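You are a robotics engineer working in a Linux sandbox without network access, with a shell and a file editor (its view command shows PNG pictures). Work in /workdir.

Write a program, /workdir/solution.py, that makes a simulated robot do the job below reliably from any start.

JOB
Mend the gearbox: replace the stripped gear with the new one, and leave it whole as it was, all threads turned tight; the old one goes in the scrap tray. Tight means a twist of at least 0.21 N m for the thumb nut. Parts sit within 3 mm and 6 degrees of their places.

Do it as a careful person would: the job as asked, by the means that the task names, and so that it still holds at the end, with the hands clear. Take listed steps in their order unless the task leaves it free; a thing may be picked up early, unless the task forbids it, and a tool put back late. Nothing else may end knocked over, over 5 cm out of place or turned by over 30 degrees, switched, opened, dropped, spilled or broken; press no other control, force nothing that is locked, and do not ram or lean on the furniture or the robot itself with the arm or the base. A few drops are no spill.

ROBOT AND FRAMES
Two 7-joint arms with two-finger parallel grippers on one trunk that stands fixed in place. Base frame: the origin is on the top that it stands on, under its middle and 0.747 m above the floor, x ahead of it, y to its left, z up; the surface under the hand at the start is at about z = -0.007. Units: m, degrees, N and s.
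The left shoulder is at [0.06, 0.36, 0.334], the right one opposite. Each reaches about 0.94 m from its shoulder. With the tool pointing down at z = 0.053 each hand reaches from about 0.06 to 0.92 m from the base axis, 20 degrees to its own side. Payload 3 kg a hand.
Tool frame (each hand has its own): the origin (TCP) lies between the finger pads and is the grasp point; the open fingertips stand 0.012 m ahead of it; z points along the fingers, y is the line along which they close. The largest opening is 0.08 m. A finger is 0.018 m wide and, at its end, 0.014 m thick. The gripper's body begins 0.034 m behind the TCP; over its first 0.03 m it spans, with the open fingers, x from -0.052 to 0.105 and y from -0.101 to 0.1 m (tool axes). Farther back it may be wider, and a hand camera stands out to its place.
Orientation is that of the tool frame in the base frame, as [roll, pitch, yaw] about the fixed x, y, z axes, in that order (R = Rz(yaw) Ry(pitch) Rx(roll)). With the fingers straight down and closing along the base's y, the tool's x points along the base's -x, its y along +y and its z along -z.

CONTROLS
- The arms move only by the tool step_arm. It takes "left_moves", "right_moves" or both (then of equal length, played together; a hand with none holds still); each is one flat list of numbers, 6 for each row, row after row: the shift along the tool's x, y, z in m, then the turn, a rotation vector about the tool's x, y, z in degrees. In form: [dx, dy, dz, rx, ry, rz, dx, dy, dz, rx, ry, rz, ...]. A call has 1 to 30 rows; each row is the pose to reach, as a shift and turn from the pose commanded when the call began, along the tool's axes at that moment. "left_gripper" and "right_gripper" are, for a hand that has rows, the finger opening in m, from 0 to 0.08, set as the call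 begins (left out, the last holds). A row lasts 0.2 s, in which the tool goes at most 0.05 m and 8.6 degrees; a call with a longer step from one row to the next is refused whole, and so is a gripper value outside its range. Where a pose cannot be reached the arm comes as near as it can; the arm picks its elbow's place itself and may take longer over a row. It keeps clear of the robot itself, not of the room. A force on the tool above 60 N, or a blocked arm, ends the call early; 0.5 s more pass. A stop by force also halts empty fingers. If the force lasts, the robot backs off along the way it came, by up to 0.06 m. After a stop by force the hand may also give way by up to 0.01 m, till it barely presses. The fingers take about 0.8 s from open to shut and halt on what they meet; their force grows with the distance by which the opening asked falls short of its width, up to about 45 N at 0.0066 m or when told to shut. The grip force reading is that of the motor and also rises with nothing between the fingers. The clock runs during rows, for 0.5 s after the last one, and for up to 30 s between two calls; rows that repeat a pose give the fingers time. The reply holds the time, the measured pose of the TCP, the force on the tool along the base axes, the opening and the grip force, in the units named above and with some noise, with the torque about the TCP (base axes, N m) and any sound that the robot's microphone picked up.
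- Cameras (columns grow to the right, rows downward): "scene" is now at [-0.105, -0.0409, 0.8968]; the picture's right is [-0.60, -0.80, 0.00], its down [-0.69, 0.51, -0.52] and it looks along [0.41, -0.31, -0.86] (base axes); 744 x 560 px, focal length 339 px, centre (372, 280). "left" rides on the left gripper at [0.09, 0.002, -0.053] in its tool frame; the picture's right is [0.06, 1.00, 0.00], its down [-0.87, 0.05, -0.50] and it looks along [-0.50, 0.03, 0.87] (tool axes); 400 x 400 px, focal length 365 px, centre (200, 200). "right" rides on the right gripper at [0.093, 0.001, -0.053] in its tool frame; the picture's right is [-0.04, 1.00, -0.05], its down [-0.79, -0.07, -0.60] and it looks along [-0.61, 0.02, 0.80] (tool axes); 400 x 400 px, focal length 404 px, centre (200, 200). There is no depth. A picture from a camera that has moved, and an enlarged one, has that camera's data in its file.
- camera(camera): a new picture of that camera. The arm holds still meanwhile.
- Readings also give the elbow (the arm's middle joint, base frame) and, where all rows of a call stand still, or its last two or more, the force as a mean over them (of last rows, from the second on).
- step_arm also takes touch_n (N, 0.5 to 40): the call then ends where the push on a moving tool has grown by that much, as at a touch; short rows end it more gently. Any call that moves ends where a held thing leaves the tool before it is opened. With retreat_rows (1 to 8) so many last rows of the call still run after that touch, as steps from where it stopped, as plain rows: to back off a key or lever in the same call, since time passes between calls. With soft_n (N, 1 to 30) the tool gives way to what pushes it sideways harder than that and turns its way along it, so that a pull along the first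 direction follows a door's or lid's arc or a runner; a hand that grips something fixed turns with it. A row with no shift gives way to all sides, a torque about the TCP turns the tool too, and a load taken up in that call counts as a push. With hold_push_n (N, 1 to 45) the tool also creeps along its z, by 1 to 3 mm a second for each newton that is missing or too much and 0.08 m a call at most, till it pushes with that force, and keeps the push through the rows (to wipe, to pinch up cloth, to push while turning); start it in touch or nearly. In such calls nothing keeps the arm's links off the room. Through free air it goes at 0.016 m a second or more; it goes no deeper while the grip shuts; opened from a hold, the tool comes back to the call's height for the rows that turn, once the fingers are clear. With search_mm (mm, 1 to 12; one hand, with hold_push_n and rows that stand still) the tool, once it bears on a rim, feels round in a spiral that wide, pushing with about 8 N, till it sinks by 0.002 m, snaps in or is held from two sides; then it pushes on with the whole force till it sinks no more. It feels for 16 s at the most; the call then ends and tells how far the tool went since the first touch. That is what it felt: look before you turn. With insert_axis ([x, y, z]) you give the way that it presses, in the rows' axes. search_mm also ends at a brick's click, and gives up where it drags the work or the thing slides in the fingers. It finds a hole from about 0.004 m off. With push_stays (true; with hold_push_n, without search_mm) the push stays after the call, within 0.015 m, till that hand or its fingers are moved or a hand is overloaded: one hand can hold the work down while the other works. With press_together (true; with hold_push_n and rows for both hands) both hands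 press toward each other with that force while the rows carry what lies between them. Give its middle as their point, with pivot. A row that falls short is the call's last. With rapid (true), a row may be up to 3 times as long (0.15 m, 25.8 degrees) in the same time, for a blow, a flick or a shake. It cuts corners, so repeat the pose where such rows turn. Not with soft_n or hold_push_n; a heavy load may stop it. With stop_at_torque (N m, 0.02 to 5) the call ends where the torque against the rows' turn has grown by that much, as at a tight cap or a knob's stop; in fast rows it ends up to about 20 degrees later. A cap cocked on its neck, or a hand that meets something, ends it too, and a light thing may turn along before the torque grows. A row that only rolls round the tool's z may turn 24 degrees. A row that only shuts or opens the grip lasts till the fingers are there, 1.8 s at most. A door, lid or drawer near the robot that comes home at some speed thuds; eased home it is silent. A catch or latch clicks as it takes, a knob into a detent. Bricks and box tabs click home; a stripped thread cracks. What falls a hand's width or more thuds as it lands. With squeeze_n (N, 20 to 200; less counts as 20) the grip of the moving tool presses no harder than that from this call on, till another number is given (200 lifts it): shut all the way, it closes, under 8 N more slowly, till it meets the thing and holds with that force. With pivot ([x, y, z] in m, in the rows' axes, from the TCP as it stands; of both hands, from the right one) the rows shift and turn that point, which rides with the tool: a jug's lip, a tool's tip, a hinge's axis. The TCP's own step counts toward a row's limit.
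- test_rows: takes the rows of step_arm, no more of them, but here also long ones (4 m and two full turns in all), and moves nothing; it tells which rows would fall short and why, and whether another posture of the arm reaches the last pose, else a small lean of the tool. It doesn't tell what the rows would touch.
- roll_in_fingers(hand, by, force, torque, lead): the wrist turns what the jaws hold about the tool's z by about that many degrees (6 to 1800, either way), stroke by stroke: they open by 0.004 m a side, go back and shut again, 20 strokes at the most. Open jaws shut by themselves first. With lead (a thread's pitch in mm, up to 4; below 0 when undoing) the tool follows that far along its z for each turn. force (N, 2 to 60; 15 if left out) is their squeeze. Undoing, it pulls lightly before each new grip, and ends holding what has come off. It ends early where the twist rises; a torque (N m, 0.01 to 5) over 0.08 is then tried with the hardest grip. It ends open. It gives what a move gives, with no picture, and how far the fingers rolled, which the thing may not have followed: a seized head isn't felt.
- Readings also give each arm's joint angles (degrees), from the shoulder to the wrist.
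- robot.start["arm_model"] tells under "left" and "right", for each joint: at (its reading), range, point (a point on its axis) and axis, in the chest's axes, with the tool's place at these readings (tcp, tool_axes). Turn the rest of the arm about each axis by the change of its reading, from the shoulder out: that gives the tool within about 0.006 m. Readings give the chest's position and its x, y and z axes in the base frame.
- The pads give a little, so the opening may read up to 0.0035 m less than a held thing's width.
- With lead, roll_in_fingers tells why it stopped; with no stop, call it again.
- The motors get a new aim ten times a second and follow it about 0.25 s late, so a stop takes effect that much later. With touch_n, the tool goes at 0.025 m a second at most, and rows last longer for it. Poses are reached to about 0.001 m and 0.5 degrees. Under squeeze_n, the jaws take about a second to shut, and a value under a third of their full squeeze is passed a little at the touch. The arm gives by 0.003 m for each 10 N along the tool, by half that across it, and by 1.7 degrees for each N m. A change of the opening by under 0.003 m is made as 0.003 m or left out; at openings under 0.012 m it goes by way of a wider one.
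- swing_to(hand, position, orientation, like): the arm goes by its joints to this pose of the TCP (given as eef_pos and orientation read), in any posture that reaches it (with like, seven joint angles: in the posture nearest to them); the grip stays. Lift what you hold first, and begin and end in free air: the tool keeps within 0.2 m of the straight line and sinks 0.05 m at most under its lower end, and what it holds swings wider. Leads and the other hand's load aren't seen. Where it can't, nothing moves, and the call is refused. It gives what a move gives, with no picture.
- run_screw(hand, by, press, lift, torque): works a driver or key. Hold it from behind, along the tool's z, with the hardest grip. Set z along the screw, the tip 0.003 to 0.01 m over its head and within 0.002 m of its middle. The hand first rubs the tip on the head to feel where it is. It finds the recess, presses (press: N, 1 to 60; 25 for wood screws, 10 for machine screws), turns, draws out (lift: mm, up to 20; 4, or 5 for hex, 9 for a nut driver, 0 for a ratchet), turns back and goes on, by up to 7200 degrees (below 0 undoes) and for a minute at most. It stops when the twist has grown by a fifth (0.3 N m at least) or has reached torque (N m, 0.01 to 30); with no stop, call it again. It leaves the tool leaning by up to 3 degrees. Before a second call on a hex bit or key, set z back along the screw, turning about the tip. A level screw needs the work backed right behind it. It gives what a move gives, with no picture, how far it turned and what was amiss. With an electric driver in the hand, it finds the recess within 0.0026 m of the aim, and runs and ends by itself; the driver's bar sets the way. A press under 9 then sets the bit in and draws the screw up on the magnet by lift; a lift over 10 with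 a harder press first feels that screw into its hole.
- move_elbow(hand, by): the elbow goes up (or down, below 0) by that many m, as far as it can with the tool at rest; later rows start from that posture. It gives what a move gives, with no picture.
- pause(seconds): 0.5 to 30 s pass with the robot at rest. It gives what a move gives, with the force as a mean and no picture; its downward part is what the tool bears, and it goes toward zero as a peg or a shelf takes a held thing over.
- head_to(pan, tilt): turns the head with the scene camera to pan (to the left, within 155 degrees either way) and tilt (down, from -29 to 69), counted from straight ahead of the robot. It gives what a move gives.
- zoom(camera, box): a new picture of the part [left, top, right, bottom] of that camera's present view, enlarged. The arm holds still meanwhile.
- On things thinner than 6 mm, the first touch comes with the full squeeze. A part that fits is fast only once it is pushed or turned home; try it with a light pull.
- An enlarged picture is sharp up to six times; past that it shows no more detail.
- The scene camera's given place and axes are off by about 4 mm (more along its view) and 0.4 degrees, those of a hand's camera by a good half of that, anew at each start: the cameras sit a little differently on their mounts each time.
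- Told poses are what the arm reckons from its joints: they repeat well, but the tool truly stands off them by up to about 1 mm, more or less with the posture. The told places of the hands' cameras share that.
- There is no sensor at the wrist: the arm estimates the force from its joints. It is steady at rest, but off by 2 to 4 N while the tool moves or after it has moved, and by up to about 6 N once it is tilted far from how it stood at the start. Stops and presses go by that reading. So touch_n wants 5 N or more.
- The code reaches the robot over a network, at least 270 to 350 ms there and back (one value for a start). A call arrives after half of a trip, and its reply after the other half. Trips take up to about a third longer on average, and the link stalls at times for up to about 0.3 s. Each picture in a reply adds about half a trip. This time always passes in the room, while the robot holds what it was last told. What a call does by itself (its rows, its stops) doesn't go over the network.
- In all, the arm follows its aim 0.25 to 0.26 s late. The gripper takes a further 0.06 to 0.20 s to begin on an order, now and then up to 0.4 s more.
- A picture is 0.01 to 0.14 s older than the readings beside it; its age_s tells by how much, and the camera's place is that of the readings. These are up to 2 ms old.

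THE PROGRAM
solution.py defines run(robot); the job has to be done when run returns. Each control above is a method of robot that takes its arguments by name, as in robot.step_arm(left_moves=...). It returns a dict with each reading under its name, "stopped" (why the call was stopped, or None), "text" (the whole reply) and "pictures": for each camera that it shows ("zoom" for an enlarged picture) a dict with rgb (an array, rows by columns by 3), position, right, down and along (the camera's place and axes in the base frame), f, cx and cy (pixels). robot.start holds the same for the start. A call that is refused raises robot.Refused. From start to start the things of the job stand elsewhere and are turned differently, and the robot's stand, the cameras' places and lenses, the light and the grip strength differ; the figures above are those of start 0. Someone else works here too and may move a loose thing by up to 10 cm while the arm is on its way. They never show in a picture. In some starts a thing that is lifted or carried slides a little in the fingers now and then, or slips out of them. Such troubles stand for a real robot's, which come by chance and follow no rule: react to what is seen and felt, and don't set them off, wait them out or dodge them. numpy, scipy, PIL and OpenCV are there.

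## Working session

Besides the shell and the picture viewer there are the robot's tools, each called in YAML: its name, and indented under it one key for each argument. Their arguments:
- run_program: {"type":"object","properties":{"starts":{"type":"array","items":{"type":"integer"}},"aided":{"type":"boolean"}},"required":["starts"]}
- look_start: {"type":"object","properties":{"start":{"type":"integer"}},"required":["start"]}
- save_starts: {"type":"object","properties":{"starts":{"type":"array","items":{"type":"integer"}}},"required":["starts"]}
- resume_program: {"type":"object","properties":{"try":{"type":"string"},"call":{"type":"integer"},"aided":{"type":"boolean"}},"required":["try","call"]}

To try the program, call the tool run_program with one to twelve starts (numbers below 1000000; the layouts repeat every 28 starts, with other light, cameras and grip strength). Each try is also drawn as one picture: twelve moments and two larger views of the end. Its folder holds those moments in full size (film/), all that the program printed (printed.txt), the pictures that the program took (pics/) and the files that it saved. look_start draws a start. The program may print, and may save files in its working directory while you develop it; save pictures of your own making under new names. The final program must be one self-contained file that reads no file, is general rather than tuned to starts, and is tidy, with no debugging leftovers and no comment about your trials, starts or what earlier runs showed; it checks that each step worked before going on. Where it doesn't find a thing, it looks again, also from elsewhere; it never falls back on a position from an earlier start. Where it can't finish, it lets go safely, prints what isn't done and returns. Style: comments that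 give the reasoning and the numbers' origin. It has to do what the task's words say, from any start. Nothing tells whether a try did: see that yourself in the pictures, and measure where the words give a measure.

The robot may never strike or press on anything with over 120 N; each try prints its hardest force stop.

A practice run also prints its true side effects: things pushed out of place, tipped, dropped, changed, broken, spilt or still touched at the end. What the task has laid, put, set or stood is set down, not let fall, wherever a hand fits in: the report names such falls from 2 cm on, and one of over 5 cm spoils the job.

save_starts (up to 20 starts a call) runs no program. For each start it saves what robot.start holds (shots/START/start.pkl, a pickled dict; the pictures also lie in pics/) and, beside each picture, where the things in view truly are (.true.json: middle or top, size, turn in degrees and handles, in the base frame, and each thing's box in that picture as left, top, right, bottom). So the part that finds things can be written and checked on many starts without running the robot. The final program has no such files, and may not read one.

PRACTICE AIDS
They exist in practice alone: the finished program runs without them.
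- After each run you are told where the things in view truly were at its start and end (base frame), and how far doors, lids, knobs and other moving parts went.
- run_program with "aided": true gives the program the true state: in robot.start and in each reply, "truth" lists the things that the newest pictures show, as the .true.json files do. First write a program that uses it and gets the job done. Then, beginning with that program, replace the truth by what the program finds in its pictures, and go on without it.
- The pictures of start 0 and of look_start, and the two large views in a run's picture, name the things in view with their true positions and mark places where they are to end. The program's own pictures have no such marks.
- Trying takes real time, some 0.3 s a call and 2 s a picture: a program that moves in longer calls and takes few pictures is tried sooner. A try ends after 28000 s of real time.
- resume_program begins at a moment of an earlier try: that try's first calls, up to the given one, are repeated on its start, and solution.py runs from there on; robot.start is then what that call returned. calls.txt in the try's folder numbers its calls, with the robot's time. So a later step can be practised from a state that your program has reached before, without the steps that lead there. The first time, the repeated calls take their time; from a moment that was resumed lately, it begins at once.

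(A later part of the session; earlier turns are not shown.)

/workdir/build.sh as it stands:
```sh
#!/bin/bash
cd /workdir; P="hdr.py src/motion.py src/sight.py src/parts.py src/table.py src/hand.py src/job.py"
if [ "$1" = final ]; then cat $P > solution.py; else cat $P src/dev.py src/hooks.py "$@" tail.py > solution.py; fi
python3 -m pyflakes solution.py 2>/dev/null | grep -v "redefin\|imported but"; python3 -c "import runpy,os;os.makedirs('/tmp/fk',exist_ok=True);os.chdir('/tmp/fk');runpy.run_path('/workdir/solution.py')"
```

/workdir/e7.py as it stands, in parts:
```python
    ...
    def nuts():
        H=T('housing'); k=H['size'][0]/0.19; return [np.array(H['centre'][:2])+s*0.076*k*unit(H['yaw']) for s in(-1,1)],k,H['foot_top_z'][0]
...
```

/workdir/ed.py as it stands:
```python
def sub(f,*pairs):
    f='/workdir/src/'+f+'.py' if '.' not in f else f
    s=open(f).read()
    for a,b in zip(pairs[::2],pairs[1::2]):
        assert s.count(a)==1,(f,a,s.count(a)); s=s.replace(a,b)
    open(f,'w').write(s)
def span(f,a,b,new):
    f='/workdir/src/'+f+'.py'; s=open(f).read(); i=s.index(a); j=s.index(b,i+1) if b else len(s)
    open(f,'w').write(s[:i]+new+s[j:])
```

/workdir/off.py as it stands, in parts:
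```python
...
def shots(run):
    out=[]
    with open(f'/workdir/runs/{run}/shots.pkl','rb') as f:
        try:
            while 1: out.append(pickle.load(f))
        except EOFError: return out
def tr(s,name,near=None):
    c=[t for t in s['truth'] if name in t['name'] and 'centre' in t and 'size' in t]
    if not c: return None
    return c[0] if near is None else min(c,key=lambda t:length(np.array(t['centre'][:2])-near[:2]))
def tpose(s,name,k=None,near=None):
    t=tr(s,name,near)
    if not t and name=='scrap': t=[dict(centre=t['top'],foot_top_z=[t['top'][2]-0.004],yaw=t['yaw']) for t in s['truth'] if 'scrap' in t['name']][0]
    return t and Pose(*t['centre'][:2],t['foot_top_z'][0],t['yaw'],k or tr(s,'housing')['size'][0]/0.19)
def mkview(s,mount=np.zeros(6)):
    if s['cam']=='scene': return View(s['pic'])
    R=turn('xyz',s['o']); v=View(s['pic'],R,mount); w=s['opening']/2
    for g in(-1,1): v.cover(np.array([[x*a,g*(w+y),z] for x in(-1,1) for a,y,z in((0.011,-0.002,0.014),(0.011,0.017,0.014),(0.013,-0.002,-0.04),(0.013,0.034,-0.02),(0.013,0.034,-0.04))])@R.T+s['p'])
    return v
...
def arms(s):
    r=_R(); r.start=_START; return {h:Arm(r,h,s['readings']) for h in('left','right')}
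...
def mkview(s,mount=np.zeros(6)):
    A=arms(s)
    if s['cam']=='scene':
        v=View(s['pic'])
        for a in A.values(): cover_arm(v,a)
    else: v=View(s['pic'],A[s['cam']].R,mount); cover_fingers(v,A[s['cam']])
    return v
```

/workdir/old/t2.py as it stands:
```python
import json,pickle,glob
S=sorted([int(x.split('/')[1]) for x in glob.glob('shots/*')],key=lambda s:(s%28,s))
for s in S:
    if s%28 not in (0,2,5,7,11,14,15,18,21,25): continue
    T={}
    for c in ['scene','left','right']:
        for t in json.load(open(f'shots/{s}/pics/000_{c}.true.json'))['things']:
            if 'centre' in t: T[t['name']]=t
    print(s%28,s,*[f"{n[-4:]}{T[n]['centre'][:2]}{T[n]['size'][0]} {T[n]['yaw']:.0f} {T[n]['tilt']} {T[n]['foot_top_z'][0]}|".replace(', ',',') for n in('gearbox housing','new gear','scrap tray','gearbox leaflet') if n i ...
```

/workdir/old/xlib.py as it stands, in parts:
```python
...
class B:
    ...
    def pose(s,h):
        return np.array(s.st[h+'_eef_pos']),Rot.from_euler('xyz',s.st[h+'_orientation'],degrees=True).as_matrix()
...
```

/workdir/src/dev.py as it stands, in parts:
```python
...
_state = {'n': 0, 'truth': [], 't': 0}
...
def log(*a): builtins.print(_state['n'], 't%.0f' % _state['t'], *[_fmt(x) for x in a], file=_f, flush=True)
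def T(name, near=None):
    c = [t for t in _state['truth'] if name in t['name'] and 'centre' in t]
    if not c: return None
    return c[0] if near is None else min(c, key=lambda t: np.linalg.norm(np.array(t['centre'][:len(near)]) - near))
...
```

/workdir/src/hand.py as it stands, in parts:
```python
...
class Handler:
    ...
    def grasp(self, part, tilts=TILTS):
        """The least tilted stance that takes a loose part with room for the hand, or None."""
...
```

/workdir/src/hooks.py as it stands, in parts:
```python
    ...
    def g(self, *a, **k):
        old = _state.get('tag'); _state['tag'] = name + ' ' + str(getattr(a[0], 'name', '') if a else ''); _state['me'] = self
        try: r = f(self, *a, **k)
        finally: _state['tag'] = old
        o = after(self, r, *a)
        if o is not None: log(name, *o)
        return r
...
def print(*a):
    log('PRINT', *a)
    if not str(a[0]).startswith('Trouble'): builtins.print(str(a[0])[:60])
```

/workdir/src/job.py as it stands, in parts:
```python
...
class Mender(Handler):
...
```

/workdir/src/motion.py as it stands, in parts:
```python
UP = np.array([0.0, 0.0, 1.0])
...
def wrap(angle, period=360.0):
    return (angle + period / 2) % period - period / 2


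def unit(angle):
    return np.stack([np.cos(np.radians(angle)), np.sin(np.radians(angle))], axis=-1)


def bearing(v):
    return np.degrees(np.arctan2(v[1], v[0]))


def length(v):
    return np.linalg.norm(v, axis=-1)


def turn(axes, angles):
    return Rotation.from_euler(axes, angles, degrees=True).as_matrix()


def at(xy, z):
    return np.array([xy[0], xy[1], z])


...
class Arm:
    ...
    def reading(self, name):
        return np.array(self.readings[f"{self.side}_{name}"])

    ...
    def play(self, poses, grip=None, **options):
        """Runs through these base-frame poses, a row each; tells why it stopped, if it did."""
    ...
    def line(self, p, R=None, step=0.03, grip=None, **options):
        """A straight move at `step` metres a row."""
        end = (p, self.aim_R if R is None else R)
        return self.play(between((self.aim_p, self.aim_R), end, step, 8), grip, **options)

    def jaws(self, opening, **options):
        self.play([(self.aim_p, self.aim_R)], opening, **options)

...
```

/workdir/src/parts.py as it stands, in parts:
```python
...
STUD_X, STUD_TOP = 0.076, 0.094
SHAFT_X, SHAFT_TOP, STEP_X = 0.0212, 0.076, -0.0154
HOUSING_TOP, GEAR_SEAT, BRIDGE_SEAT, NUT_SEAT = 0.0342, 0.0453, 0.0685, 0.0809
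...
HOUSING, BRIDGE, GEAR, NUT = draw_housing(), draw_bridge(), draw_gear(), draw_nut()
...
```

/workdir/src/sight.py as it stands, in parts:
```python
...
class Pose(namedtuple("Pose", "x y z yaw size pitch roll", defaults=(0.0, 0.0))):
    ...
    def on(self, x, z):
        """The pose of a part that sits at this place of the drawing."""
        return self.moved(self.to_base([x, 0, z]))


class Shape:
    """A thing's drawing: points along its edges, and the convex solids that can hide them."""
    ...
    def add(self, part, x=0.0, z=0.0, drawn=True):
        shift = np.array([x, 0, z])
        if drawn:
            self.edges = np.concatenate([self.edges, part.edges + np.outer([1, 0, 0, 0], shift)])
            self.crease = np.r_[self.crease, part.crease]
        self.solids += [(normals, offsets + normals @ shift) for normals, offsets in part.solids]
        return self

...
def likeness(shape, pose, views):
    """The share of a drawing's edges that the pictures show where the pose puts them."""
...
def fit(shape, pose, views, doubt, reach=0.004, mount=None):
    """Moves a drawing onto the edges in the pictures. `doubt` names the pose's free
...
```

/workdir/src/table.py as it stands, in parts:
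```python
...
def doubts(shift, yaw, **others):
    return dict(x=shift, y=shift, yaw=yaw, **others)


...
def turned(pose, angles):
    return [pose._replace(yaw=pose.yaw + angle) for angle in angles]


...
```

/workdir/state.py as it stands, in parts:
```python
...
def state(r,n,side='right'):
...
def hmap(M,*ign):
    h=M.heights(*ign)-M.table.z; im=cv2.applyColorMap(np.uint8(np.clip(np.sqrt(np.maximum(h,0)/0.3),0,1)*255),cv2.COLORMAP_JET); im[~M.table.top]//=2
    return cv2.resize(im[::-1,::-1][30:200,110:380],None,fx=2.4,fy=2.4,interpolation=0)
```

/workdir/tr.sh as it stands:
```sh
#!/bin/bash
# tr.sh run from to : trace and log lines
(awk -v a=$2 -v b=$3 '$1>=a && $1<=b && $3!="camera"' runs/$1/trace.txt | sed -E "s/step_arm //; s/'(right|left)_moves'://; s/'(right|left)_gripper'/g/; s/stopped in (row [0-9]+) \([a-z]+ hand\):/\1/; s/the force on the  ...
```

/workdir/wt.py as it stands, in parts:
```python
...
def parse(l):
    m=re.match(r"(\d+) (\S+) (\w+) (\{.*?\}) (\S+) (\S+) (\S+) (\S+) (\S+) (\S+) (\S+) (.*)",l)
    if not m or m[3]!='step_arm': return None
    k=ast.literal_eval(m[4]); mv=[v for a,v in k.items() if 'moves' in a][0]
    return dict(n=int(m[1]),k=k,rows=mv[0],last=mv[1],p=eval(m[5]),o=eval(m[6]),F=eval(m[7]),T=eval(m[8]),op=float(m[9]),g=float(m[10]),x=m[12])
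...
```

```bash
cd /workdir && awk '$1>=477 && $1<=533' runs/025_start34/trace.txt | grep "(4," | sed -E "s/step_arm //; s/'(right|left)_moves'://" | cut -c1-165
cat > e10.py <<'E'
def run(robot):
    M=Mender(robot); arm=M.arms[1]; p=arm.p.copy()
    def yaw(): return T('housing')['yaw']
    def nut(): return T('thumb nut',arm.p)
    def ang():
        a=[np.array(t['centre'][:2]) for t in _state['truth'] if 'thumb nut' in t['name']]; a.sort(key=lambda q:length(q-arm.p[:2])); return bearing(a[1]-a[0])
    for press,lean,side in ((.0035,0,0),(.010,0,0),(.0035,2.5,0),(0,0,0),(.0035,0,0.003),(.0035,5,0)):
        for i in range(4):
            R=arm.aim_R; d=unit(ang()); a0=ang(); n0=nut()['yaw']-yaw()
            p=at(nut()['centre'],p[2])
            L=Rotation.from_rotvec(np.array([-d[1],d[0],0])*lean,degrees=True).as_matrix()
            arm.play([(p,R)])
            arm.play([(p,R)]+[(p-press*UP+s*side*np.array([d[1],-d[0],0]),L@turn('z',-5*s)@R) for s in (0,.33,.66,1)],grip=0)
            t=arm.reading('ft_torque'); f=arm.reading('ft_force'); q=arm.p
            arm.jaws(.038)
            log(press,lean,side,'tq',t-arm.reading('ft_torque'),'F',f-arm.reading('ft_force'),'dp',np.round(1000*(q-p),1),'box',ang()-a0,'nut',n0,nut()['yaw']-yaw())
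            arm.line(p,turn('z',-4)@R)
E
./build.sh e10.py
```

```text
477 1075.9 {(4,[-0.0,0.0,0.0035,-0.0065,0.0022,2.5]),'left_gripper':0.0} [0.3848,0.1396,0.0844] [-179.8,-0.3,-151.5] [-0.3,-1.0,8.1] [0.4,0.18,0.29] 0.0266 21.9 [44.
480 1080.5 {(4,[-0.0,0.0,0.004,-0.0065,0.0022,2.5]),'left_gripper':0.0} [0.3859,0.1395,0.0854] [-179.7,-0.1,-154.0] [-0.5,0.7,9.1] [0.02,0.11,0.46] 0.0266 22.0 [43.9
483 1085.7 {(4,[-0.0,0.0,0.0045,-0.0065,0.0022,2.5]),'left_gripper':0.0} [0.3855,0.1395,0.0852] [-179.7,-0.2,-156.4] [-0.6,-0.1,12.1] [0.35,0.18,0.41] 0.0268 21.7 [4
486 1091.0 {(4,[-0.0,0.0,0.005,-0.0065,0.0022,2.5]),'left_gripper':0.0} [0.3855,0.1401,0.0853] [-180.0,0.1,-158.8] [-2.0,-1.7,12.3] [-0.03,0.19,0.38] 0.027 21.6 [43.
489 1095.8 {(4,[-0.0,0.0,0.0055,-0.0065,0.0022,2.5]),'left_gripper':0.0} [0.386,0.1392,0.0851] [-179.8,0.2,-161.3] [0.6,-0.9,13.9] [0.06,0.23,0.36] 0.027 22.4 [42.7,
492 1100.8 {(4,[-0.0,0.0,0.006,-0.0065,0.0022,2.5]),'left_gripper':0.0} [0.3857,0.1394,0.0851] [-179.6,0.1,-163.8] [-0.9,0.5,14.0] [0.3,0.09,0.48] 0.0272 22.1 [42.1,
495 1105.5 {(4,[-0.0,0.0,0.0065,-0.0065,0.0022,2.5]),'left_gripper':0.0} [0.3855,0.1397,0.0851] [-179.7,0.1,-166.2] [-1.3,0.8,14.1] [0.0,0.17,0.41] 0.0272 21.6 [41.8
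498 1110.8 {(4,[-0.0,0.0,0.007,-0.0065,0.0022,2.5]),'left_gripper':0.0} [0.3858,0.1395,0.0849] [-179.7,0.3,-168.7] [-2.5,-1.5,18.9] [0.76,0.04,0.53] 0.0274 22.6 [41.
510 1134.5 {(4,[-0.0,0.0,0.0035,-0.0022,0.0022,2.5]),'left_gripper':0.0} [0.2665,0.0633,0.0861] [-180.0,0.0,130.9] [-2.2,-1.1,9.6] [0.45,-0.27,0.4] 0.0264 21.9 [57.0
513 1139.5 {(4,[-0.0,0.0,0.004,-0.0022,0.0022,2.5]),'left_gripper':0.0} [0.2665,0.0634,0.0853] [179.9,0.1,128.6] [-0.8,1.9,13.4] [0.19,0.63,0.48] 0.0264 21.8 [56.8,3
516 1144.4 {(4,[-0.0,0.0,0.0045,-0.0022,0.0022,2.5]),'left_gripper':0.0} [0.2663,0.0634,0.0852] [179.9,0.2,126.0] [-0.1,1.1,10.0] [0.25,-0.27,0.43] 0.0264 21.8 [56.4
519 1149.6 {(4,[-0.0,0.0,0.005,-0.0022,0.0022,2.5]),'left_gripper':0.0} [0.2669,0.0626,0.0853] [-179.9,0.5,123.7] [-0.1,0.3,12.2] [0.17,0.02,0.63] 0.0264 21.8 [55.8,
522 1154.8 {(4,[-0.0,0.0,0.0055,-0.0022,0.0022,2.5]),'left_gripper':0.0} [0.2665,0.0631,0.0849] [179.9,0.2,121.2] [-0.5,1.1,11.6] [0.23,-0.03,0.39] 0.0264 21.5 [55.4
525 1159.9 {(4,[-0.0,0.0,0.006,-0.0022,0.0022,2.5]),'left_gripper':0.0} [0.2668,0.0629,0.0854] [180.0,0.3,118.6] [-1.1,2.6,15.7] [-0.11,0.28,0.57] 0.0264 21.5 [54.9,
528 1165.4 {(4,[-0.0,0.0,0.0065,-0.0022,0.0022,2.5]),'left_gripper':0.0} [0.2671,0.0628,0.0852] [-179.9,0.2,115.9] [0.3,1.3,16.0] [0.09,0.26,0.66] 0.0264 21.7 [54.5,
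531 1170.1 {(4,[-0.0,0.0,0.007,-0.0022,0.0022,2.5]),'left_gripper':0.0} [0.2668,0.0628,0.0854] [179.9,0.5,113.7] [-0.8,2.3,19.3] [0.05,0.31,0.46] 0.0264 22.5 [54.2,3
```

resume_program:
  try: "025_start34"
  call: 476
  aided: true

```text
start 34: the program ran to its end; ended at 1074 s after 0 calls; force stops 0; side effects: none; picture: runs/026_start34/film.png
truly, at the start (base frame, m): gearbox housing middle [0.215, 0.199, 0.036], turned -70.0 degrees; step gear middle [0.21, 0.213, 0.041], turned -70.0 degrees; new gear middle [0.289, 0.03, 0.001], turned -4.0 degrees; gear bridge middle [0.215, 0.199, 0.063], turned -70.0 degrees; thumb nut middle [0.189, 0.268, 0.079], turned -116.0 degrees; thumb nut middle [0.241, 0.13, 0.079], turned 177.0 degrees; stripped gear middle [0.222, 0.18, 0.046], turned -70.0 degrees; scrap tray top [0.268, -0.11, -0.005], turned -30.0 degrees; gearbox leaflet middle [0.483, 0.274, 0.122], turned -73.0 degrees; scrap tray middle [0.268, -0.11, 0.005], turned -30.0 degrees
truly, at the end (base frame, m): gearbox housing middle [0.329, 0.091, 0.036], turned -137.0 degrees; step gear middle [0.34, 0.102, 0.041], turned -135.0 degrees; new gear middle [0.314, 0.077, 0.046], turned -54.0 degrees; gear bridge middle [0.329, 0.091, 0.063], turned -137.0 degrees; thumb nut middle [0.275, 0.042, 0.077], turned -11.0 degrees; stripped gear middle [0.267, -0.11, 0.005], turned -89.0 degrees; scrap tray top [0.268, -0.11, -0.005], turned -30.0 degrees; gearbox leaflet middle [0.483, 0.274, 0.122], turned -73.0 degrees; scrap tray middle [0.268, -0.11, 0.005], turned -30.0 degrees
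CRASH
```

```bash
cd /workdir && tail -5 runs/026_start34/log.txt; tail -8 off.py; cat t.py | head -20; cat t2.py | head -30
```

```text
  File "solution.py", line 91, in __init__
    camera = robot.start["pictures"][side]
             ~~~~~~~~~~~~~~~~~~~~~~~^^^^^^
KeyError: 'right'

_START=pickle.load(open('/workdir/shots/24/start.pkl','rb'))
def mkview(s,mount=np.zeros(6)):
    A=arms(s)
    if s['cam']=='scene':
        v=View(s['pic'])
        for a in A.values(): cover_arm(v,a)
    else: v=View(s['pic'],A[s['cam']].R,mount); cover_fingers(v,A[s['cam']])
    return v
from ed import *
sub('motion','''        if stopped or short:
            raise OutOfReach(f"the {self.side} arm did not get to its place: {stopped or 'it fell short'}")''',
'''        if stopped:
            raise Trouble(f"the {self.side} arm was {stopped}")
        if short:
            raise OutOfReach(f"the {self.side} arm fell short of its place")''')
sub('hand','''        self.unreached = []
''','''        self.unreached = []
        self.leeway = dict(z=0.005)  # in what a picture tells, until the camera's mount is measured
''',
'''            self.unreached.append(poses[-1])
            raise
        self.check_grip()
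        arm.right_elbow()
''','''            self.unreached.append(poses[-1])
            arm.ease()
            raise
        self.check_grip()
        arm.ease()
from plan import *
from off import _R,_START
S=shots('018_start34'); rb=_R(); rb.start=_START; M=Mender(rb); T=M.table
V=[mkview(s) for s in S if s['n']<=32]; T.find_top(V[0]); T.find_leaflets(V[0])
for v in V: T.cover_leaflets(v); T.note(v)
T.z=-.009
for th,n in((M.box,'housing'),(M.new_gear,'new gear'),(M.tray,'scrap')):
    th.pose=tpose(S[-1],n,1.0 if n=='scrap' else None); T.bare|=T.patch(th.hull(),0.025)
print(T.leaflets)
for M.arm in M.arms:
    h,room=M.floor_plan(); print(M.arm.side,[s and s[2] for s in M.side_stances(None)],M.work_place())
    for nut in M.nuts:
        print([(t,sum(M.allows(h,OPEN_HAND,M.grip_point(nut,M.seat(nut),t),hd,t) for hd in M.headings(M.seat(nut).p))) for t in M.TILTS], round(M.arm.radius(M.seat(nut).p),3))
cv2.imwrite('v/a.png',draw(V[0],[(LEAFLET,l) for l in T.leaflets],900))
```

```bash
cd /workdir && sed -i "s/^    M=Mender(robot); arm=M.arms\[1\]/    robot.start=dict(robot.start,pictures={h:robot.camera(camera=h)['pictures'][h] for h in('left','right')})\n&/" e10.py && ./build.sh e10.py
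```

```text
(no output)
```

resume_program:
  try: "025_start34"
  call: 476
  aided: true

```text
start 34: the program ran to its end; ended at 1225 s after 98 calls; force stops 0; side effects: none; picture: runs/027_start34/film.png
truly, at the start (base frame, m): gearbox housing middle [0.215, 0.199, 0.036], turned -70.0 degrees; step gear middle [0.21, 0.213, 0.041], turned -70.0 degrees; new gear middle [0.289, 0.03, 0.001], turned -4.0 degrees; gear bridge middle [0.215, 0.199, 0.063], turned -70.0 degrees; thumb nut middle [0.189, 0.268, 0.079], turned -116.0 degrees; thumb nut middle [0.241, 0.13, 0.079], turned 177.0 degrees; stripped gear middle [0.222, 0.18, 0.046], turned -70.0 degrees; scrap tray top [0.268, -0.11, -0.005], turned -30.0 degrees; gearbox leaflet middle [0.483, 0.274, 0.122], turned -73.0 degrees; scrap tray middle [0.268, -0.11, 0.005], turned -30.0 degrees
truly, at the end (base frame, m): gearbox housing middle [0.352, 0.18, 0.036], turned 131.0 degrees; step gear middle [0.361, 0.169, 0.041], turned 132.0 degrees; new gear middle [0.338, 0.196, 0.046], turned -145.0 degrees; gear bridge middle [0.351, 0.18, 0.063], turned 131.0 degrees; thumb nut middle [0.4, 0.125, 0.077], turned -133.0 degrees; thumb nut middle [0.303, 0.236, 0.077], turned -103.0 degrees; stripped gear middle [0.267, -0.11, 0.005], turned -89.0 degrees; scrap tray top [0.268, -0.11, -0.005], turned -30.0 degrees; motor pinion middle [0.382, 0.146, 0.031], turned to -0.0 degrees (shut 0.0, open 360.0); gearbox leaflet middle [0.497, 0.279, 0.122], turned -71.0 degrees; scrap tray middle [0.268, -0.11, 0.005], turned -30.0 degrees
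truly, parts that move: motor pinion turns from 0 (shut) to 360 (open) degrees: -0 at the start, -0 to -0 on the way, -0 at the end
```

```bash
cd /workdir && cut -d' ' -f3- runs/027_start34/log.txt | cut -c1-150
```

```text
0.0035 0 0 tq [0.02,-0.06,0.2] F [-0.3,0.5,10.2] dp [1,-0.4,-0.4] box -3.9 nut 102 102
0.0035 0 0 tq [-0.35,0.04,0.23] F [-1,0.5,10.3] dp [1.2,0,-0.5] box -3.7 nut 102 102
0.0035 0 0 tq [-0.12,0.08,0.28] F [-0.5,0.8,7.5] dp [0.4,-0.4,-0.5] box -3.7 nut 102 102
0.0035 0 0 tq [0.62,-0.22,0.13] F [-0.8,-1.2,9.1] dp [0.3,-0.5,-0.8] box -4 nut 102 101
0.01 0 0 tq [0.69,-0.22,0.23] F [-1.9,0.9,25] dp [2.4,-1.1,-0.9] box -2.6 nut 101 100
0.01 0 0 tq [-0.45,0.39,0.23] F [-0.5,1.8,23.5] dp [1.9,-1.2,-1] box -3.3 nut 100 99
0.01 0 0 tq [-0.1,0.17,0.46] F [0.6,1,25.2] dp [2.5,-0.8,-0.3] box -3.5 nut 99 98
0.01 0 0 tq [0.22,-0.29,0.33] F [-0.3,0.8,23] dp [2.6,-1.5,-0.7] box -3.6 nut 98 98
0.0035 2.5 0 tq [-0.66,0.24,0.2] F [1.3,0.2,6] dp [0.7,-0.3,-0.9] box -5.2 nut 98 98
0.0035 2.5 0 tq [-0.27,0.24,0.12] F [0.1,0.2,7.6] dp [0.7,-0.2,-1] box -3.9 nut 98 98
0.0035 2.5 0 tq [-0.27,0.31,0.23] F [-3,-0.6,8.8] dp [-0.5,-0.2,-0.9] box -3.9 nut 98 98
0.0035 2.5 0 tq [-0.57,0.15,0.14] F [-2.4,1,7] dp [0.1,-0.5,-0.8] box 356.1 nut 98 -263
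0 0 0 tq [-0.28,0.03,0.15] F [0.6,-1.3,-1.1] dp [-0.5,-0.2,-0.7] box -6.3 nut -263 -263
0 0 0 tq [0.24,-0.27,0.04] F [0.3,-0.8,0.5] dp [-0.6,0.3,-1.1] box -2.8 nut -263 -262
0 0 0 tq [-0.22,-0.06,0.18] F [-2.5,-0.7,-0.4] dp [-1.1,-0.2,-0.7] box -4.1 nut -262 -263
0 0 0 tq [0.18,0.06,0.16] F [-1.3,-2.5,-0.5] dp [-0.8,-0.1,-0.8] box -3.7 nut -263 -263
0.0035 0 0.003 tq [-0.09,0.19,0.19] F [-3.9,-2.7,6.8] dp [0.6,2.1,-0.8] box -4.6 nut -263 -263
0.0035 0 0.003 tq [-0.11,0.25,0.14] F [-3.4,-1.9,9] dp [0.5,1.5,-0.9] box -4 nut -263 -264
0.0035 0 0.003 tq [0.15,-0.06,0.19] F [-5.2,-1.3,8.3] dp [0.8,1.8,-0.8] box -4.4 nut -264 -263
0.0035 0 0.003 tq [0.22,-0.21,0.1] F [-2.8,-0.6,10] dp [0.3,1.4,-1.1] box -1.9471 nut -263 -264
0.0035 5 0 tq [-0.01,0.36,0.32] F [-0.2,-0.7,9.8] dp [-0.1,-0.4,-0.4] box -3.7 nut -264 -264
0.0035 5 0 tq [-0.05,0.44,0.17] F [-0.3,0,11.1] dp [0.1,-1.2,-0.7] box -3.8 nut -264 -264
0.0035 5 0 tq [-0.31,0.31,0.17] F [-0.9,-1,10.4] dp [0.1,-0.9,-0.6] box -3.3 nut -264 -265
0.0035 5 0 tq [-0.04,0.58,0.17] F [1.2,-1.6,8.5] dp [0,-1.2,-0.8] box -3.6 nut -265 -264
```

```bash
cd /workdir && ./tr.sh 027_start34 19 30 20 | cut -c1-170; sed -n '/^def fit/,$p' src/sight.py; sed -n '/^class Pose/,/^class Shape/p' src/sight.py
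```

```text
19 1100.3 {(1,[0,0,0,0,0,0])} [.3852,.1416,.0852] [-179.8,0,-165.4] [-.3,-.2,-.9] [-.01,.03,.2] .0384 .0 [41.8,6.7,-7.1,157.4,3.5,15.8,45.8]
20 1102.3 {(5,[-.0001,0,.01,-.0262,.0087,4.9999]),g:.0} [.3874,.1399,.0849] [-179.7,.1,-169.9] [-1.9,-.2,24.9] [.71,0,.43] .0264 22.2 [40.9,7,-6.3,157,3.3,15.8,41.6]
21 1104.5 {(1,[0,0,0,0,0,0]),g:.038} [.3875,.14,.0848] [-179.8,.2,-169.9] [0,-1.1,-.1] [.02,.22,.2] .0384 .0 [41,7,-6.4,157,2.9,15.8,41.8]
21 t1104 0.01 0 0 tq [0.69,-0.22,0.23] F [-1.9,0.9,25] dp [2.4,-1.1,-0.9] box -2.6 nut 101 100
22 1105.6 {(1,[.0001,-0,-.01,.0052,-.0017,-1])} [.3849,.1416,.0849] [-179.9,-.3,-169.5] [.1,0,-.7] [-.04,.21,.2] .0384 .0 [40.8,6.7,-6.2,157.3,3.7,16.2,41.6]
23 1106.7 {(1,[-.0029,-.0006,-0,0,0,0])} [.3876,.1413,.0848] [-179.9,-.3,-169.5] [-1.4,0,-1.4] [-.05,.07,.16] .0384 .1 [40.6,7,-6.2,156.8,3.8,16.4,41.4]
24 1109.0 {(5,[-.0001,0,.01,-.0262,.0087,4.9999]),g:.0} [.3899,.1398,.0848] [-179.8,0,-173.5] [-1,.9,23.9] [-.23,.48,.5] .0264 22.1 [40,7.3,-5.7,156.5,3.1,16.1,37.8]
25 1111.0 {(1,[0,0,0,0,0,0]),g:.038} [.3898,.1396,.0847] [-179.8,0,-173.7] [-.5,-.9,.4] [.22,.09,.27] .0386 .0 [40,7.3,-5.6,156.5,3,16.1,37.8]
25 t1111 0.01 0 0 tq [-0.45,0.39,0.23] F [-0.5,1.8,23.5] dp [1.9,-1.2,-1] box -3.3 nut 100 99
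26 1112.2 {(1,[.0001,-0,-.01,.0052,-.0017,-1])} [.388,.1415,.0851] [-179.8,0,-173.7] [-1.5,-.2,-.6] [.12,-.14,.26] .0386 .0 [39.9,6.9,-5.6,157,3,15.9,37.8]
27 1113.3 {(1,[-.0019,-.0012,-0,0,0,0])} [.3898,.1406,.0856] [-179.8,0,-173.7] [-.2,-1.5,.3] [.23,.01,.16] .0386 .1 [39.9,7,-5.7,156.6,2.9,16.2,37.8]
28 1115.5 {(5,[-.0001,0,.01,-.0262,.0087,4.9999]),g:.0} [.3925,.1392,.0855] [-179.7,.2,-177.6] [.7,1.1,23.9] [-.06,.34,.74] .0264 21.8 [39,7.4,-4.9,156.2,2.7,16.2,34]
29 1117.2 {(1,[0,0,0,0,0,0]),g:.038} [.3922,.1397,.0853] [-179.9,.1,-177.8] [.1,.1,-1.3] [.04,.17,.28] .0384 .0 [39.1,7.3,-5.1,156.2,2.2,16.3,34.2]
29 t1117 0.01 0 0 tq [-0.1,0.17,0.46] F [0.6,1,25.2] dp [2.5,-0.8,-0.3] box -3.5 nut 99 98
30 1118.3 {(1,[.0001,-0,-.01,.0052,-.0017,-1])} [.3893,.14,.0855] [-179.9,-.2,-177.4] [.4,-.7,-1.1] [.25,.23,.32] .0384 .1 [39.1,7.1,-4.9,156.5,2.7,16.6,34.3]
def fit(shape, pose, views, doubt, reach=0.004, mount=None):
    """Moves a drawing onto the edges in the pictures. `doubt` names the pose's free
    numbers and how far off each may be. A camera's `mount` is fitted along, in place."""
    spread = np.r_[list(doubt.values()), [] if mount is None else [0.004] * 3 + [0.25] * 3]
    prior = np.r_[[getattr(pose, name) for name in doubt], np.zeros(len(spread) - len(doubt))]
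    x = np.r_[np.zeros(len(doubt)), [] if mount is None else mount] / spread

    def adopt(x):
        values = prior + x * spread
        if mount is not None:
            mount[:] = values[len(doubt):]
            for view in views:
                view.remount(mount)
        return pose._replace(**dict(zip(doubt, values)))

    def shifts(x, matches):
        now = adopt(x)
        return np.concatenate([np.sum((view.pixels(now.to_base(points)) - pixels) * normals, axis=1)
                               for view, (points, pixels, normals, *_) in zip(views, matches)])

    for reach in np.r_[np.geomspace(reach, 0.001, 6), 0.001]:
        matches = [match(shape, adopt(x), view, reach) for view in views]
        offsets, clear = [np.concatenate([m[i] for m in matches]) for i in (3, 4)]
        scatter = np.concatenate([np.full(len(m[0]), m[5] / 2.5) for m in matches])
        J = np.transpose([shifts(x + 0.01 * e, matches) / 0.01 for e in np.eye(len(x))])
        step = np.zeros(len(x))
        for _ in range(4):
            # Points along one edge err together, so ten of them count as one.
            weights = 0.1 * clear / (1 + ((offsets - J @ step) / scatter) ** 2) ** 1.5
            step = np.linalg.solve(J.T * weights @ J + np.eye(len(x)), J.T @ (weights * offsets) - x)
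        x += step
    return adopt(x)


def search(shape, poses, spots, step, view, count=3):
    """Tries a drawing in each of the poses on each of the spots, which lie `step` apart;
    gives the best few that are not on one another, each with its score."""
    spots = spots[view.shows(level(spots, poses[0].z))]
    if not len(spots):
        return []
    grain = view.grain(max(0.8, 0.5 * step * view.zoom(at(spots.mean(axis=0), poses[0].z))))
    scores = np.zeros((len(poses), len(spots)))
    # Over a patch a third of the camera's height wide, the same edges face the camera.
    patches = np.unique(np.round(spots / (view.eye[2] - poses[0].z) * 3), axis=0, return_inverse=True)[1].ravel()
    for patch in range(patches.max() + 1):
        here = spots[patches == patch]
        for i, pose in enumerate(poses):
            pose = pose.moved(here.mean(axis=0))
            points, _, normals = outline(shape, pose, view)
            some = np.linspace(0, len(points) - 1, min(len(points), 90)).astype(int)
            pixels = view.pixels(pose.to_base(points[some]) + level(here - pose.xy, 0)[:, None])
            wanted = unit(2 * bearing(normals[some].T))
            scores[i, patches == patch] = np.einsum("snk,nk->s", sample(grain, pixels), wanted) / len(some)
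    found = []
    while len(found) < count and scores.max() > 0:
        i, j = np.unravel_index(scores.argmax(), scores.shape)
        found.append((scores[i, j], poses[i].moved(spots[j])))
        scores[:, length(spots - spots[j]) < 4 * step] = 0
    return found
class Pose(namedtuple("Pose", "x y z yaw size pitch roll", defaults=(0.0, 0.0))):
    """Where the middle of a thing's underside is; size scales its drawing."""

    @property
    def p(self):
        return np.array(self[:3])

    @property
    def xy(self):
        return np.array(self[:2])

    @property
    def R(self):
        return axes_of(self.roll, self.pitch, self.yaw)

    @property
    def lean(self):
        return np.degrees(np.arccos(np.clip(self.R[2, 2], -1, 1)))

    def to_base(self, points):
        return self.size * np.asarray(points) @ self.R.T + self.p

    def moved(self, p, **others):
        return self._replace(**dict(zip("xyz", p)), **others)

    def with_axes(self, R):
        pitch = np.degrees(np.arcsin(np.clip(-R[2, 0], -1, 1)))
        return self._replace(yaw=bearing(R[:, 0]), pitch=pitch, roll=bearing(R[2, ::-1]))

    def on(self, x, z):
        """The pose of a part that sits at this place of the drawing."""
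        return self.moved(self.to_base([x, 0, z]))


class Shape:
```

```bash
cd /workdir && grep -n "def best_fit" -A12 src/*.py | cut -d- -f3- ; grep -n "def turned" -A4 src/*.py | cut -d- -f3-; grep -n "def likeness" -A12 src/sight.py | cut -d- -f2-; cat state.py; cat holds.py | head -20
```

```text
src/hooks.py:20:def best_fit(*a):
    r = _bf(*a); _state['score'] = round(float(r[0]), 2); return r
_F = lambda s: [round(float(v), 1) for v in s.arm.reading('ft_force')]
_hook(Handler, 'find', lambda s, r, t, *a: None)
_hook(Handler, 'refine', lambda s, r, t, v: (r, _state['score'], _err(t)))
_hook(Handler, 'seek', lambda s, r, t, *a: (r[0], _err(t, r[1])))
_hook(Handler, 'confirm', lambda s, r, t, *a: (r, _state['score'], _err(t)))
def _th(s, r, p): _state['h'] = s.hold.p; return (' see_hold', _state['score'], _err(p, s.held_pose(s.hold)))
_hook(Handler, 'take_hold', _th)
_hook(Handler, 'follow_slide', lambda s, r, v: (' see_hold', np.round(1000 * (s.hold.p - _state['h']), 1), _err(s.held, s.held_pose(s.hold))))
_hook(Handler, 'set_down', lambda s, r, p, h, t, *a: (r, p, t, *a))
_hook(Mender, 'choose_arm', lambda s, r: (s.arm.side, len(s.table.leaflets), _err(s.box), _err(s.new_gear), _err(s.tray)))
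_hook(Mender, 'measure_box', lambda s, r: (_err(s.box), s.box.pose.size, T('housing') and T('housing').get('size'), s.arm.mount, [n.slack for n in s.nuts]))

src/table.py:147:def best_fit(shape, guesses, views, doubt, reach=0.004):
    """Fits from each guess; gives the best likeness and its pose."""
    poses = [fit(shape, guess, views, doubt, reach) for guess in guesses]
    return max(((likeness(shape, pose, views), pose) for pose in poses), default=(0.0, None))


def turned(pose, angles):
    return [pose._replace(yaw=pose.yaw + angle) for angle in angles]


def spot_things(table, view):
    """The likeliest gearbox, new gear and tray in a view of the table, with their likeness.
    Colour only picks the spots worth trying; the edges decide."""
src/table.py:153:def turned(pose, angles):
    return [pose._replace(yaw=pose.yaw + angle) for angle in angles]


def spot_things(table, view):
205:def likeness(shape, pose, views):
    """The share of a drawing's edges that the pictures show where the pose puts them."""
    found, wanted = 0.0, 1e-9
    for view in views:
        *_, offsets, clear, reach = match(shape, pose, view, 0.001)
        found += np.sum(clear * np.exp(-(offsets / reach / 0.7) ** 2))
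        wanted += len(clear)
    return found / max(wanted, 0.4 * len(shape.in_sight(pose, views[-1].eye)[0]))


def fit(shape, pose, views, doubt, reach=0.004, mount=None):
    """Moves a drawing onto the edges in the pictures. `doubt` names the pose's free
    numbers and how far off each may be. A camera's `mount` is fitted along, in place."""
from off import *
from off import _R,_START
def state(r,n,side='right'):
    S=[s for s in shots(r) if s['n']<=n]; rb=_R(); rb.start=_START; M=Mender(rb); T=M.table
    M.arm=[a for a in M.arms if a.side==side][0]
    V=[mkview(s) for s in S if s['n']<22 or 'measure_box' in str(s['tag'])]; T.find_top(V[0]); T.find_leaflets(V[0])
    for v in V: T.cover_leaflets(v); T.note(v)
    for th,nm in((M.box,'housing'),(M.new_gear,'new gear'),(M.tray,'scrap')):
        th.pose=tpose(S[6],nm,1.0 if nm=='scrap' else None); T.bare|=T.patch(th.hull(),0.025); th.pose=tpose(S[-1],nm,1.0 if nm=='scrap' else None)
    T.z=M.box.pose.z; M.arm.readings.update(S[-1]['readings']); M.arm.resync(1.0)
    return M,S
def hmap(M,*ign):
    h=M.heights(*ign)-M.table.z; im=cv2.applyColorMap(np.uint8(np.clip(np.sqrt(np.maximum(h,0)/0.3),0,1)*255),cv2.COLORMAP_JET); im[~M.table.top]//=2
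    return cv2.resize(im[::-1,::-1][30:200,110:380],None,fx=2.4,fy=2.4,interpolation=0)
from off import *
import re
def holds(r):
    L={int(l.split()[0]):l for l in open(f'runs/{r}/log.txt') if ' see_hold ' in l}; out=[]
    for s in shots(r):
        if s['n'] in L:
            R=turn('xyz',s['o']); p=np.array(s['p'])
            t=min((t for t in s['truth'] if t['name'] in('thumb nut','gear bridge','new gear','stripped gear') and 'centre' in t),key=lambda t:length(t['centre']-p))
            out.append((s,t,R.T@(t['centre']-p),L[s['n']]))
    return out
if __name__=='__main__':
  for d in sorted(glob.glob('runs/%s*'%sys.argv[1])):
    last=None; o=[]
    for s,t,q,l in holds(d[5:]):
        if last and s['n']-last[0]['n']<=4 and t['name']==last[1]['name'] or (last and s['tag'] and 'offer' in s['tag']):
            dq=1000*(q-last[2])
            if length(dq)>1.3: o.append('%d %s %s t%s'%(s['n'],t['name'][:5],np.round(dq,1),t['tilt']))
        last=s,t,q
    print(d[5:],o)
```

```bash
cd /workdir && cat > t2.py <<'E'
from off import *
import re
from multiprocessing import Pool
cv2.setNumThreads(1)
def one(d):
    r=d[5:]; L=open(d+'/log.txt').read(); m=re.findall(r'(\d+) t\d+ measure_box .*?\] (\[[^\]]*\]) \[[^\]]*\]$',L,re.M); o=[]
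    for s in shots(r):
        if s['tag']=='take_hold thumb nut' and s['p'][2]>0.07:
            mount=np.array(eval([b for a,b in m if int(a)<s['n']][-1])); v=mkview(s,mount); box=tpose(s,'housing')
            x=STUD_X*np.sign((s['p']-box.p)@box.R[:,0]); sh=Shape().add(HOUSING).add(BRIDGE,0,BRIDGE_SEAT).add(GEAR,SHAFT_X,GEAR_SEAT,drawn=False).add(NUT,x,NUT_SEAT+.012,drawn=False)
            t0=time.time(); F=[fit(sh,g.on(-x,0),[v],doubts(.002,3),.003) for g in turned(box.on(x,0),np.arange(-58,60,4))]; S=np.array([likeness(sh,f,[v]) for f in F]); e=np.array([wrap(f.yaw-box.yaw) for f in F])
            i=S.argmax(); o.append('%.2f e%.1f %.1fmm wrong%.2f'%(S[i],e[i],1000*length(F[i].on(x,0).xy-box.on(x,0).xy),S[abs(e)>4].max()))
    print(r,*o,'%.1fs'%(time.time()-t0) if o else '',sep=' | ',flush=True)
Pool(2).map(one,sorted(glob.glob('runs/025*')+glob.glob('runs/019*')))
E
timeout 550 python3 t2.py
```

```text
019_start34 | 
019_start4 | 0.53 e0.3 0.6mm wrong0.28 | 0.82 e-0.1 0.4mm wrong0.24 | 0.6s
019_start57 | 
019_start59 | 0.54 e-0.5 0.8mm wrong0.24 | 0.52 e-0.8 0.6mm wrong0.26 | 0.6s
019_start70 | 0.50 e0.7 0.4mm wrong0.21 | 0.54 e-0.8 1.1mm wrong0.26 | 0.6s
019_start66 | 0.62 e-0.5 0.2mm wrong0.20 | 0.72 e-0.8 1.6mm wrong0.27 | 0.6s
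019_start71 | 0.81 e-0.4 1.1mm wrong0.21 | 0.42 e0.6 0.6mm wrong0.26 | 0.6s
019_start69 | 0.77 e0.0 0.3mm wrong0.25 | 0.41 e0.7 0.1mm wrong0.26 | 0.6s
019_start73 | 0.66 e0.5 0.6mm wrong0.29 | 0.43 e1.5 0.8mm wrong0.25 | 0.6s
019_start75 | 0.71 e0.2 0.5mm wrong0.28 | 0.50 e0.4 0.4mm wrong0.25 | 0.6s
025_start25 | 0.64 e0.6 0.3mm wrong0.23 | 0.40 e-1.5 0.6mm wrong0.24 | 0.6s
019_start78 | 0.55 e-0.4 0.6mm wrong0.27 | 0.42 e0.8 0.4mm wrong0.23 | 0.6s
025_start34 | 0.69 e0.0 0.9mm wrong0.30 | 0.67 e0.2 0.7mm wrong0.25 | 0.6s
019_start80 | 0.63 e0.5 0.9mm wrong0.26 | 0.62 e-0.2 0.3mm wrong0.25 | 0.6s
025_start57 | 0.43 e-0.8 0.9mm wrong0.23 | 0.77 e-0.0 0.5mm wrong0.21 | 0.6s
025_start66 | 0.62 e-0.3 0.6mm wrong0.24 | 0.71 e-0.4 1.4mm wrong0.29 | 0.6s
025_start78 | 0.59 e-0.2 0.7mm wrong0.29 | 0.41 e0.9 0.5mm wrong0.23 | 0.6s
025_start70 | 0.58 e-0.3 0.3mm wrong0.21 | 0.46 e-2.1 1.6mm wrong0.25 | 0.6s
025_start81 | 0.58 e0.0 0.3mm wrong0.29 | 0.55 e-0.8 0.7mm wrong0.29 | 0.6s
025_start71 | 0.82 e-0.3 0.5mm wrong0.23 | 0.45 e1.0 0.4mm wrong0.32 | 0.6s
025_start83 | 0.54 e-0.2 0.3mm wrong0.21 | 0.38 e0.5 1.0mm wrong0.26 | 0.6s
025_start86 | 0.54 e0.5 0.4mm wrong0.26 | 0.83 e0.0 0.2mm wrong0.26 | 0.6s
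025_start90 | 0.74 e-0.5 1.0mm wrong0.22 | 0.61 e-1.0 0.3mm wrong0.27 | 0.6s
025_start97 | 0.60 e0.1 0.9mm wrong0.23 | 0.39 e-1.7 0.1mm wrong0.23 | 0.6s
```

```bash
cd /workdir && ./tr.sh 025_start90 193 201 14 | cut -c1-230; cat > t2.py <<'E'
from state import *
M,S=state('025_start90',215,'left'); s=S[-1]
print(M.box.pose)
for nut,near in zip(M.nuts,([.49,-.05],[.254,-.003])): nut.fitted=False; nut.pose=tpose(s,'thumb nut',None,np.array(near)); print(nut.pose, tr(s,'thumb nut',np.array(near)))
print(M.grasp(M.nuts[1]), (M.nuts[1].pose.p-M.box.pose.p)@M.box.pose.R)
a=hmap(M); b=cv2.resize(s['pic']['rgb'][...,::-1],(408,408)); cv2.imwrite('v/a.png',np.hstack([a,b]))
E
python3 t2.py; ./tr.sh 025_start81 255 264 14 | cut -c1-230
```

```text
193 424.6 swing_to {'hand':'left','position':[.263,.031,.093],'like':[58.967,4.402,-.617,158.313,.112,17.373,-149.103],'orientation':[-179.915,.072,-27.065]} [.263,.0308,.0931] [-179.9,.1,-27] [-1.2,-.9,1] [-.02,-.13,-.04] .0383 .
194 427.7 {(10,[-0,-0,-.0006,-0,0,-179.9982]),g:.0} [.2626,.031,.0935] [180,.1,152.9] [-1.5,-.6,1] [-.09,-.12,-.04] .0264 43.1 [66.2,4.3,-7.4,158.5,1.8,17.1,30]
195 429.0 {(2,[0,0,-.0025,0,0,0])} [.2628,.0312,.0959] [-180,.1,152.7] [-1.2,.1,1] [-.16,-.13,-.09] .0264 43.1 [66.2,3.8,-7.5,158.6,1.5,17.5,30.1]
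195 t429 comes_up True 2.4 [-1.2,0.1,1]
196 t429 take_hold  see_hold 0.4 thumb nut err[-0.2 0.2 0.6] yaw-11.5 lean0/0
197 430.9 {(3,[0,0,-.0087,0,0,0]),'touch_n':10} [.2632,.0308,.1053] [-180,.1,152.7] [1.1,-.6,.6] [-.1,.06,-.19] .0264 42.9 [66.1,1.9,-7.6,158.7,.7,19.3,30.6]
198 t431 follow_slide  see_hold [0,0,0.7] thumb nut err[-0.8 -0.2 0.3] yaw-11.5 lean0/0
199 434.0 {(25,[.0687,-.0922,.0645,-.0697,-.1369,153.1751])} [.2288,.0095,.121] [179.9,-.2,98.6] [-1.7,-.3,1.9] [0,-.2,-.02] .0 31.1 [68.4,-.8,-4.2,158.2,-.6,22.7,-16.6] ['heard: thud, thud', 'row 9 the held thing left the tool]
199 t434 PRINT Trouble in taking the second nut off: the thumb nut slipped out of the fingers
200 435.5 {(1,[0,0,0,0,0,0]),g:.03} [.2287,.0094,.1209] [179.9,-.2,98.5] [-.8,.2,1.4] [-.04,-.12,-.08] .0299 .1 [68.4,-.8,-4.2,158.2,-.6,22.7,-16.6]
201 437.0 {(3,[.0001,.0001,-.04,0,0,0])} [.2285,.0095,.1612] [179.9,-.1,98.5] [1,-.6,-.3] [.01,.08,-.06] .0299 .2 [67.8,-8.3,-3.7,158,-1.4,30.3,-16.1]
Pose(x=0.3, y=0.095, z=-0.009, yaw=-120.0, size=0.9631578947368421, pitch=0.0, roll=0.0)
Pose(x=0.49, y=-0.05, z=-0.009, yaw=-66.0, size=0.9631578947368421, pitch=0.0, roll=0.0) {'name': 'thumb nut', 'centre': [0.49, -0.05, -0.001], 'size': [0.029, 0.029, 0.015], 'yaw': -66.0, 'tilt': 0, 'foot_top_z': [-0.009, 0.006]}
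Pose(x=0.254, y=-0.003, z=-0.009, yaw=-88.0, size=0.9631578947368421, pitch=0.0, roll=0.0) {'name': 'thumb nut', 'centre': [0.254, -0.003, -0.001], 'size': [0.029, 0.029, 0.015], 'yaw': -88.0, 'tilt': 0, 'foot_top_z': [-0.009, 0.006]}
None [0.1079 0.0092 0.    ]
255 558.0 {(25,[.4659,.0137,-.0365,-.0155,-.1441,139.185])} [.2366,-.6568,.1571] [179.9,0,118.3] [-.8,.7,-.7] [-.03,-.18,-.21] .018 58.0 [-27.8,-17.4,-36.2,165.2,-20.2,30.5,16.5]
256 559.4 swing_to {'hand':'right','position':[.237,-.657,.157],'like':[-41.426,-15.367,-20.388,165.667,-10.709,29.213,9.882],'orientation':[179.95,0,118.331]} [.2368,-.6568,.1568] [179.9,0,118.4] [-.6,.7,-2.2] [.01,-.17,-.13] .01
257 561.0 swing_to {'hand':'right','position':[.237,-.657,.157],'like':[-60.268,-14.49,1.257,165.869,.873,28.694,1.834],'orientation':[179.95,0,118.331]} [.2368,-.657,.1566] [179.9,0,118.4] [-1,1.7,-2.1] [-.08,-.13,-.04] .018 58.0
258 t561 refine True 0.57 tray err[-1.2 0.5 -0.2] yaw0.8 lean0/0
259 t561 follow_slide  see_hold [-0,-0,0.1] stripped gear err[-0.2 0.2 -1.0] yaw3.6 lean0/0
260 564.8 {(10,[-.0239,-.0143,.0996,.05,.0001,-.1146])} [.2362,-.685,.057] [179.9,0,118.3] [.2,0,.6] [.2,-.07,-.08] .0178 58.2 [-59.6,10.5,-1.5,160.3,2.2,9.3,-1.5]
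261 568.8 {(17,[.0002,-.0001,.0366,0,0,0]),'touch_n':6} [.2358,-.685,.0241] [179.9,0,118.3] [-1.5,-1.3,2.2] [.14,-.18,-.03] .0178 58.4 [-60.5,17.9,-.4,158.6,3.2,3.5,-2.3] ['row 16 the force on the tool passed its limit at 60 N (th
262 569.9 {(1,[0,0,0,0,0,0]),g:.03} [.2357,-.6848,.024] [179.9,0,118.3] [-1.7,-1,1.4] [.12,-.24,-.04] .0308 .0 [-60.5,17.9,-.4,158.6,3.1,3.5,-2.3]
263 571.3 {(3,[-0,.0001,-.04,0,0,0])} [.2359,-.6848,.0648] [179.9,0,118.4] [-.6,1.1,-.7] [-.04,-.28,-.04] .0308 .1 [-59,8.7,-2.1,160.7,2.2,10.6,-1.6]
263 t571 set_down True [0.2358,-0.6847,0.0251] 0
264 573.4 {(6,[.0235,.0154,-.0918,.1,.0001,-.0959]),g:.08} [.2379,-.6569,.1561] [179.9,0,118.4] [-.7,-.5,-.4] [.07,-.14,-.1] .08 .1 [-56.9,-14.4,-2.4,165.7,-1,28.6,3.2]
```

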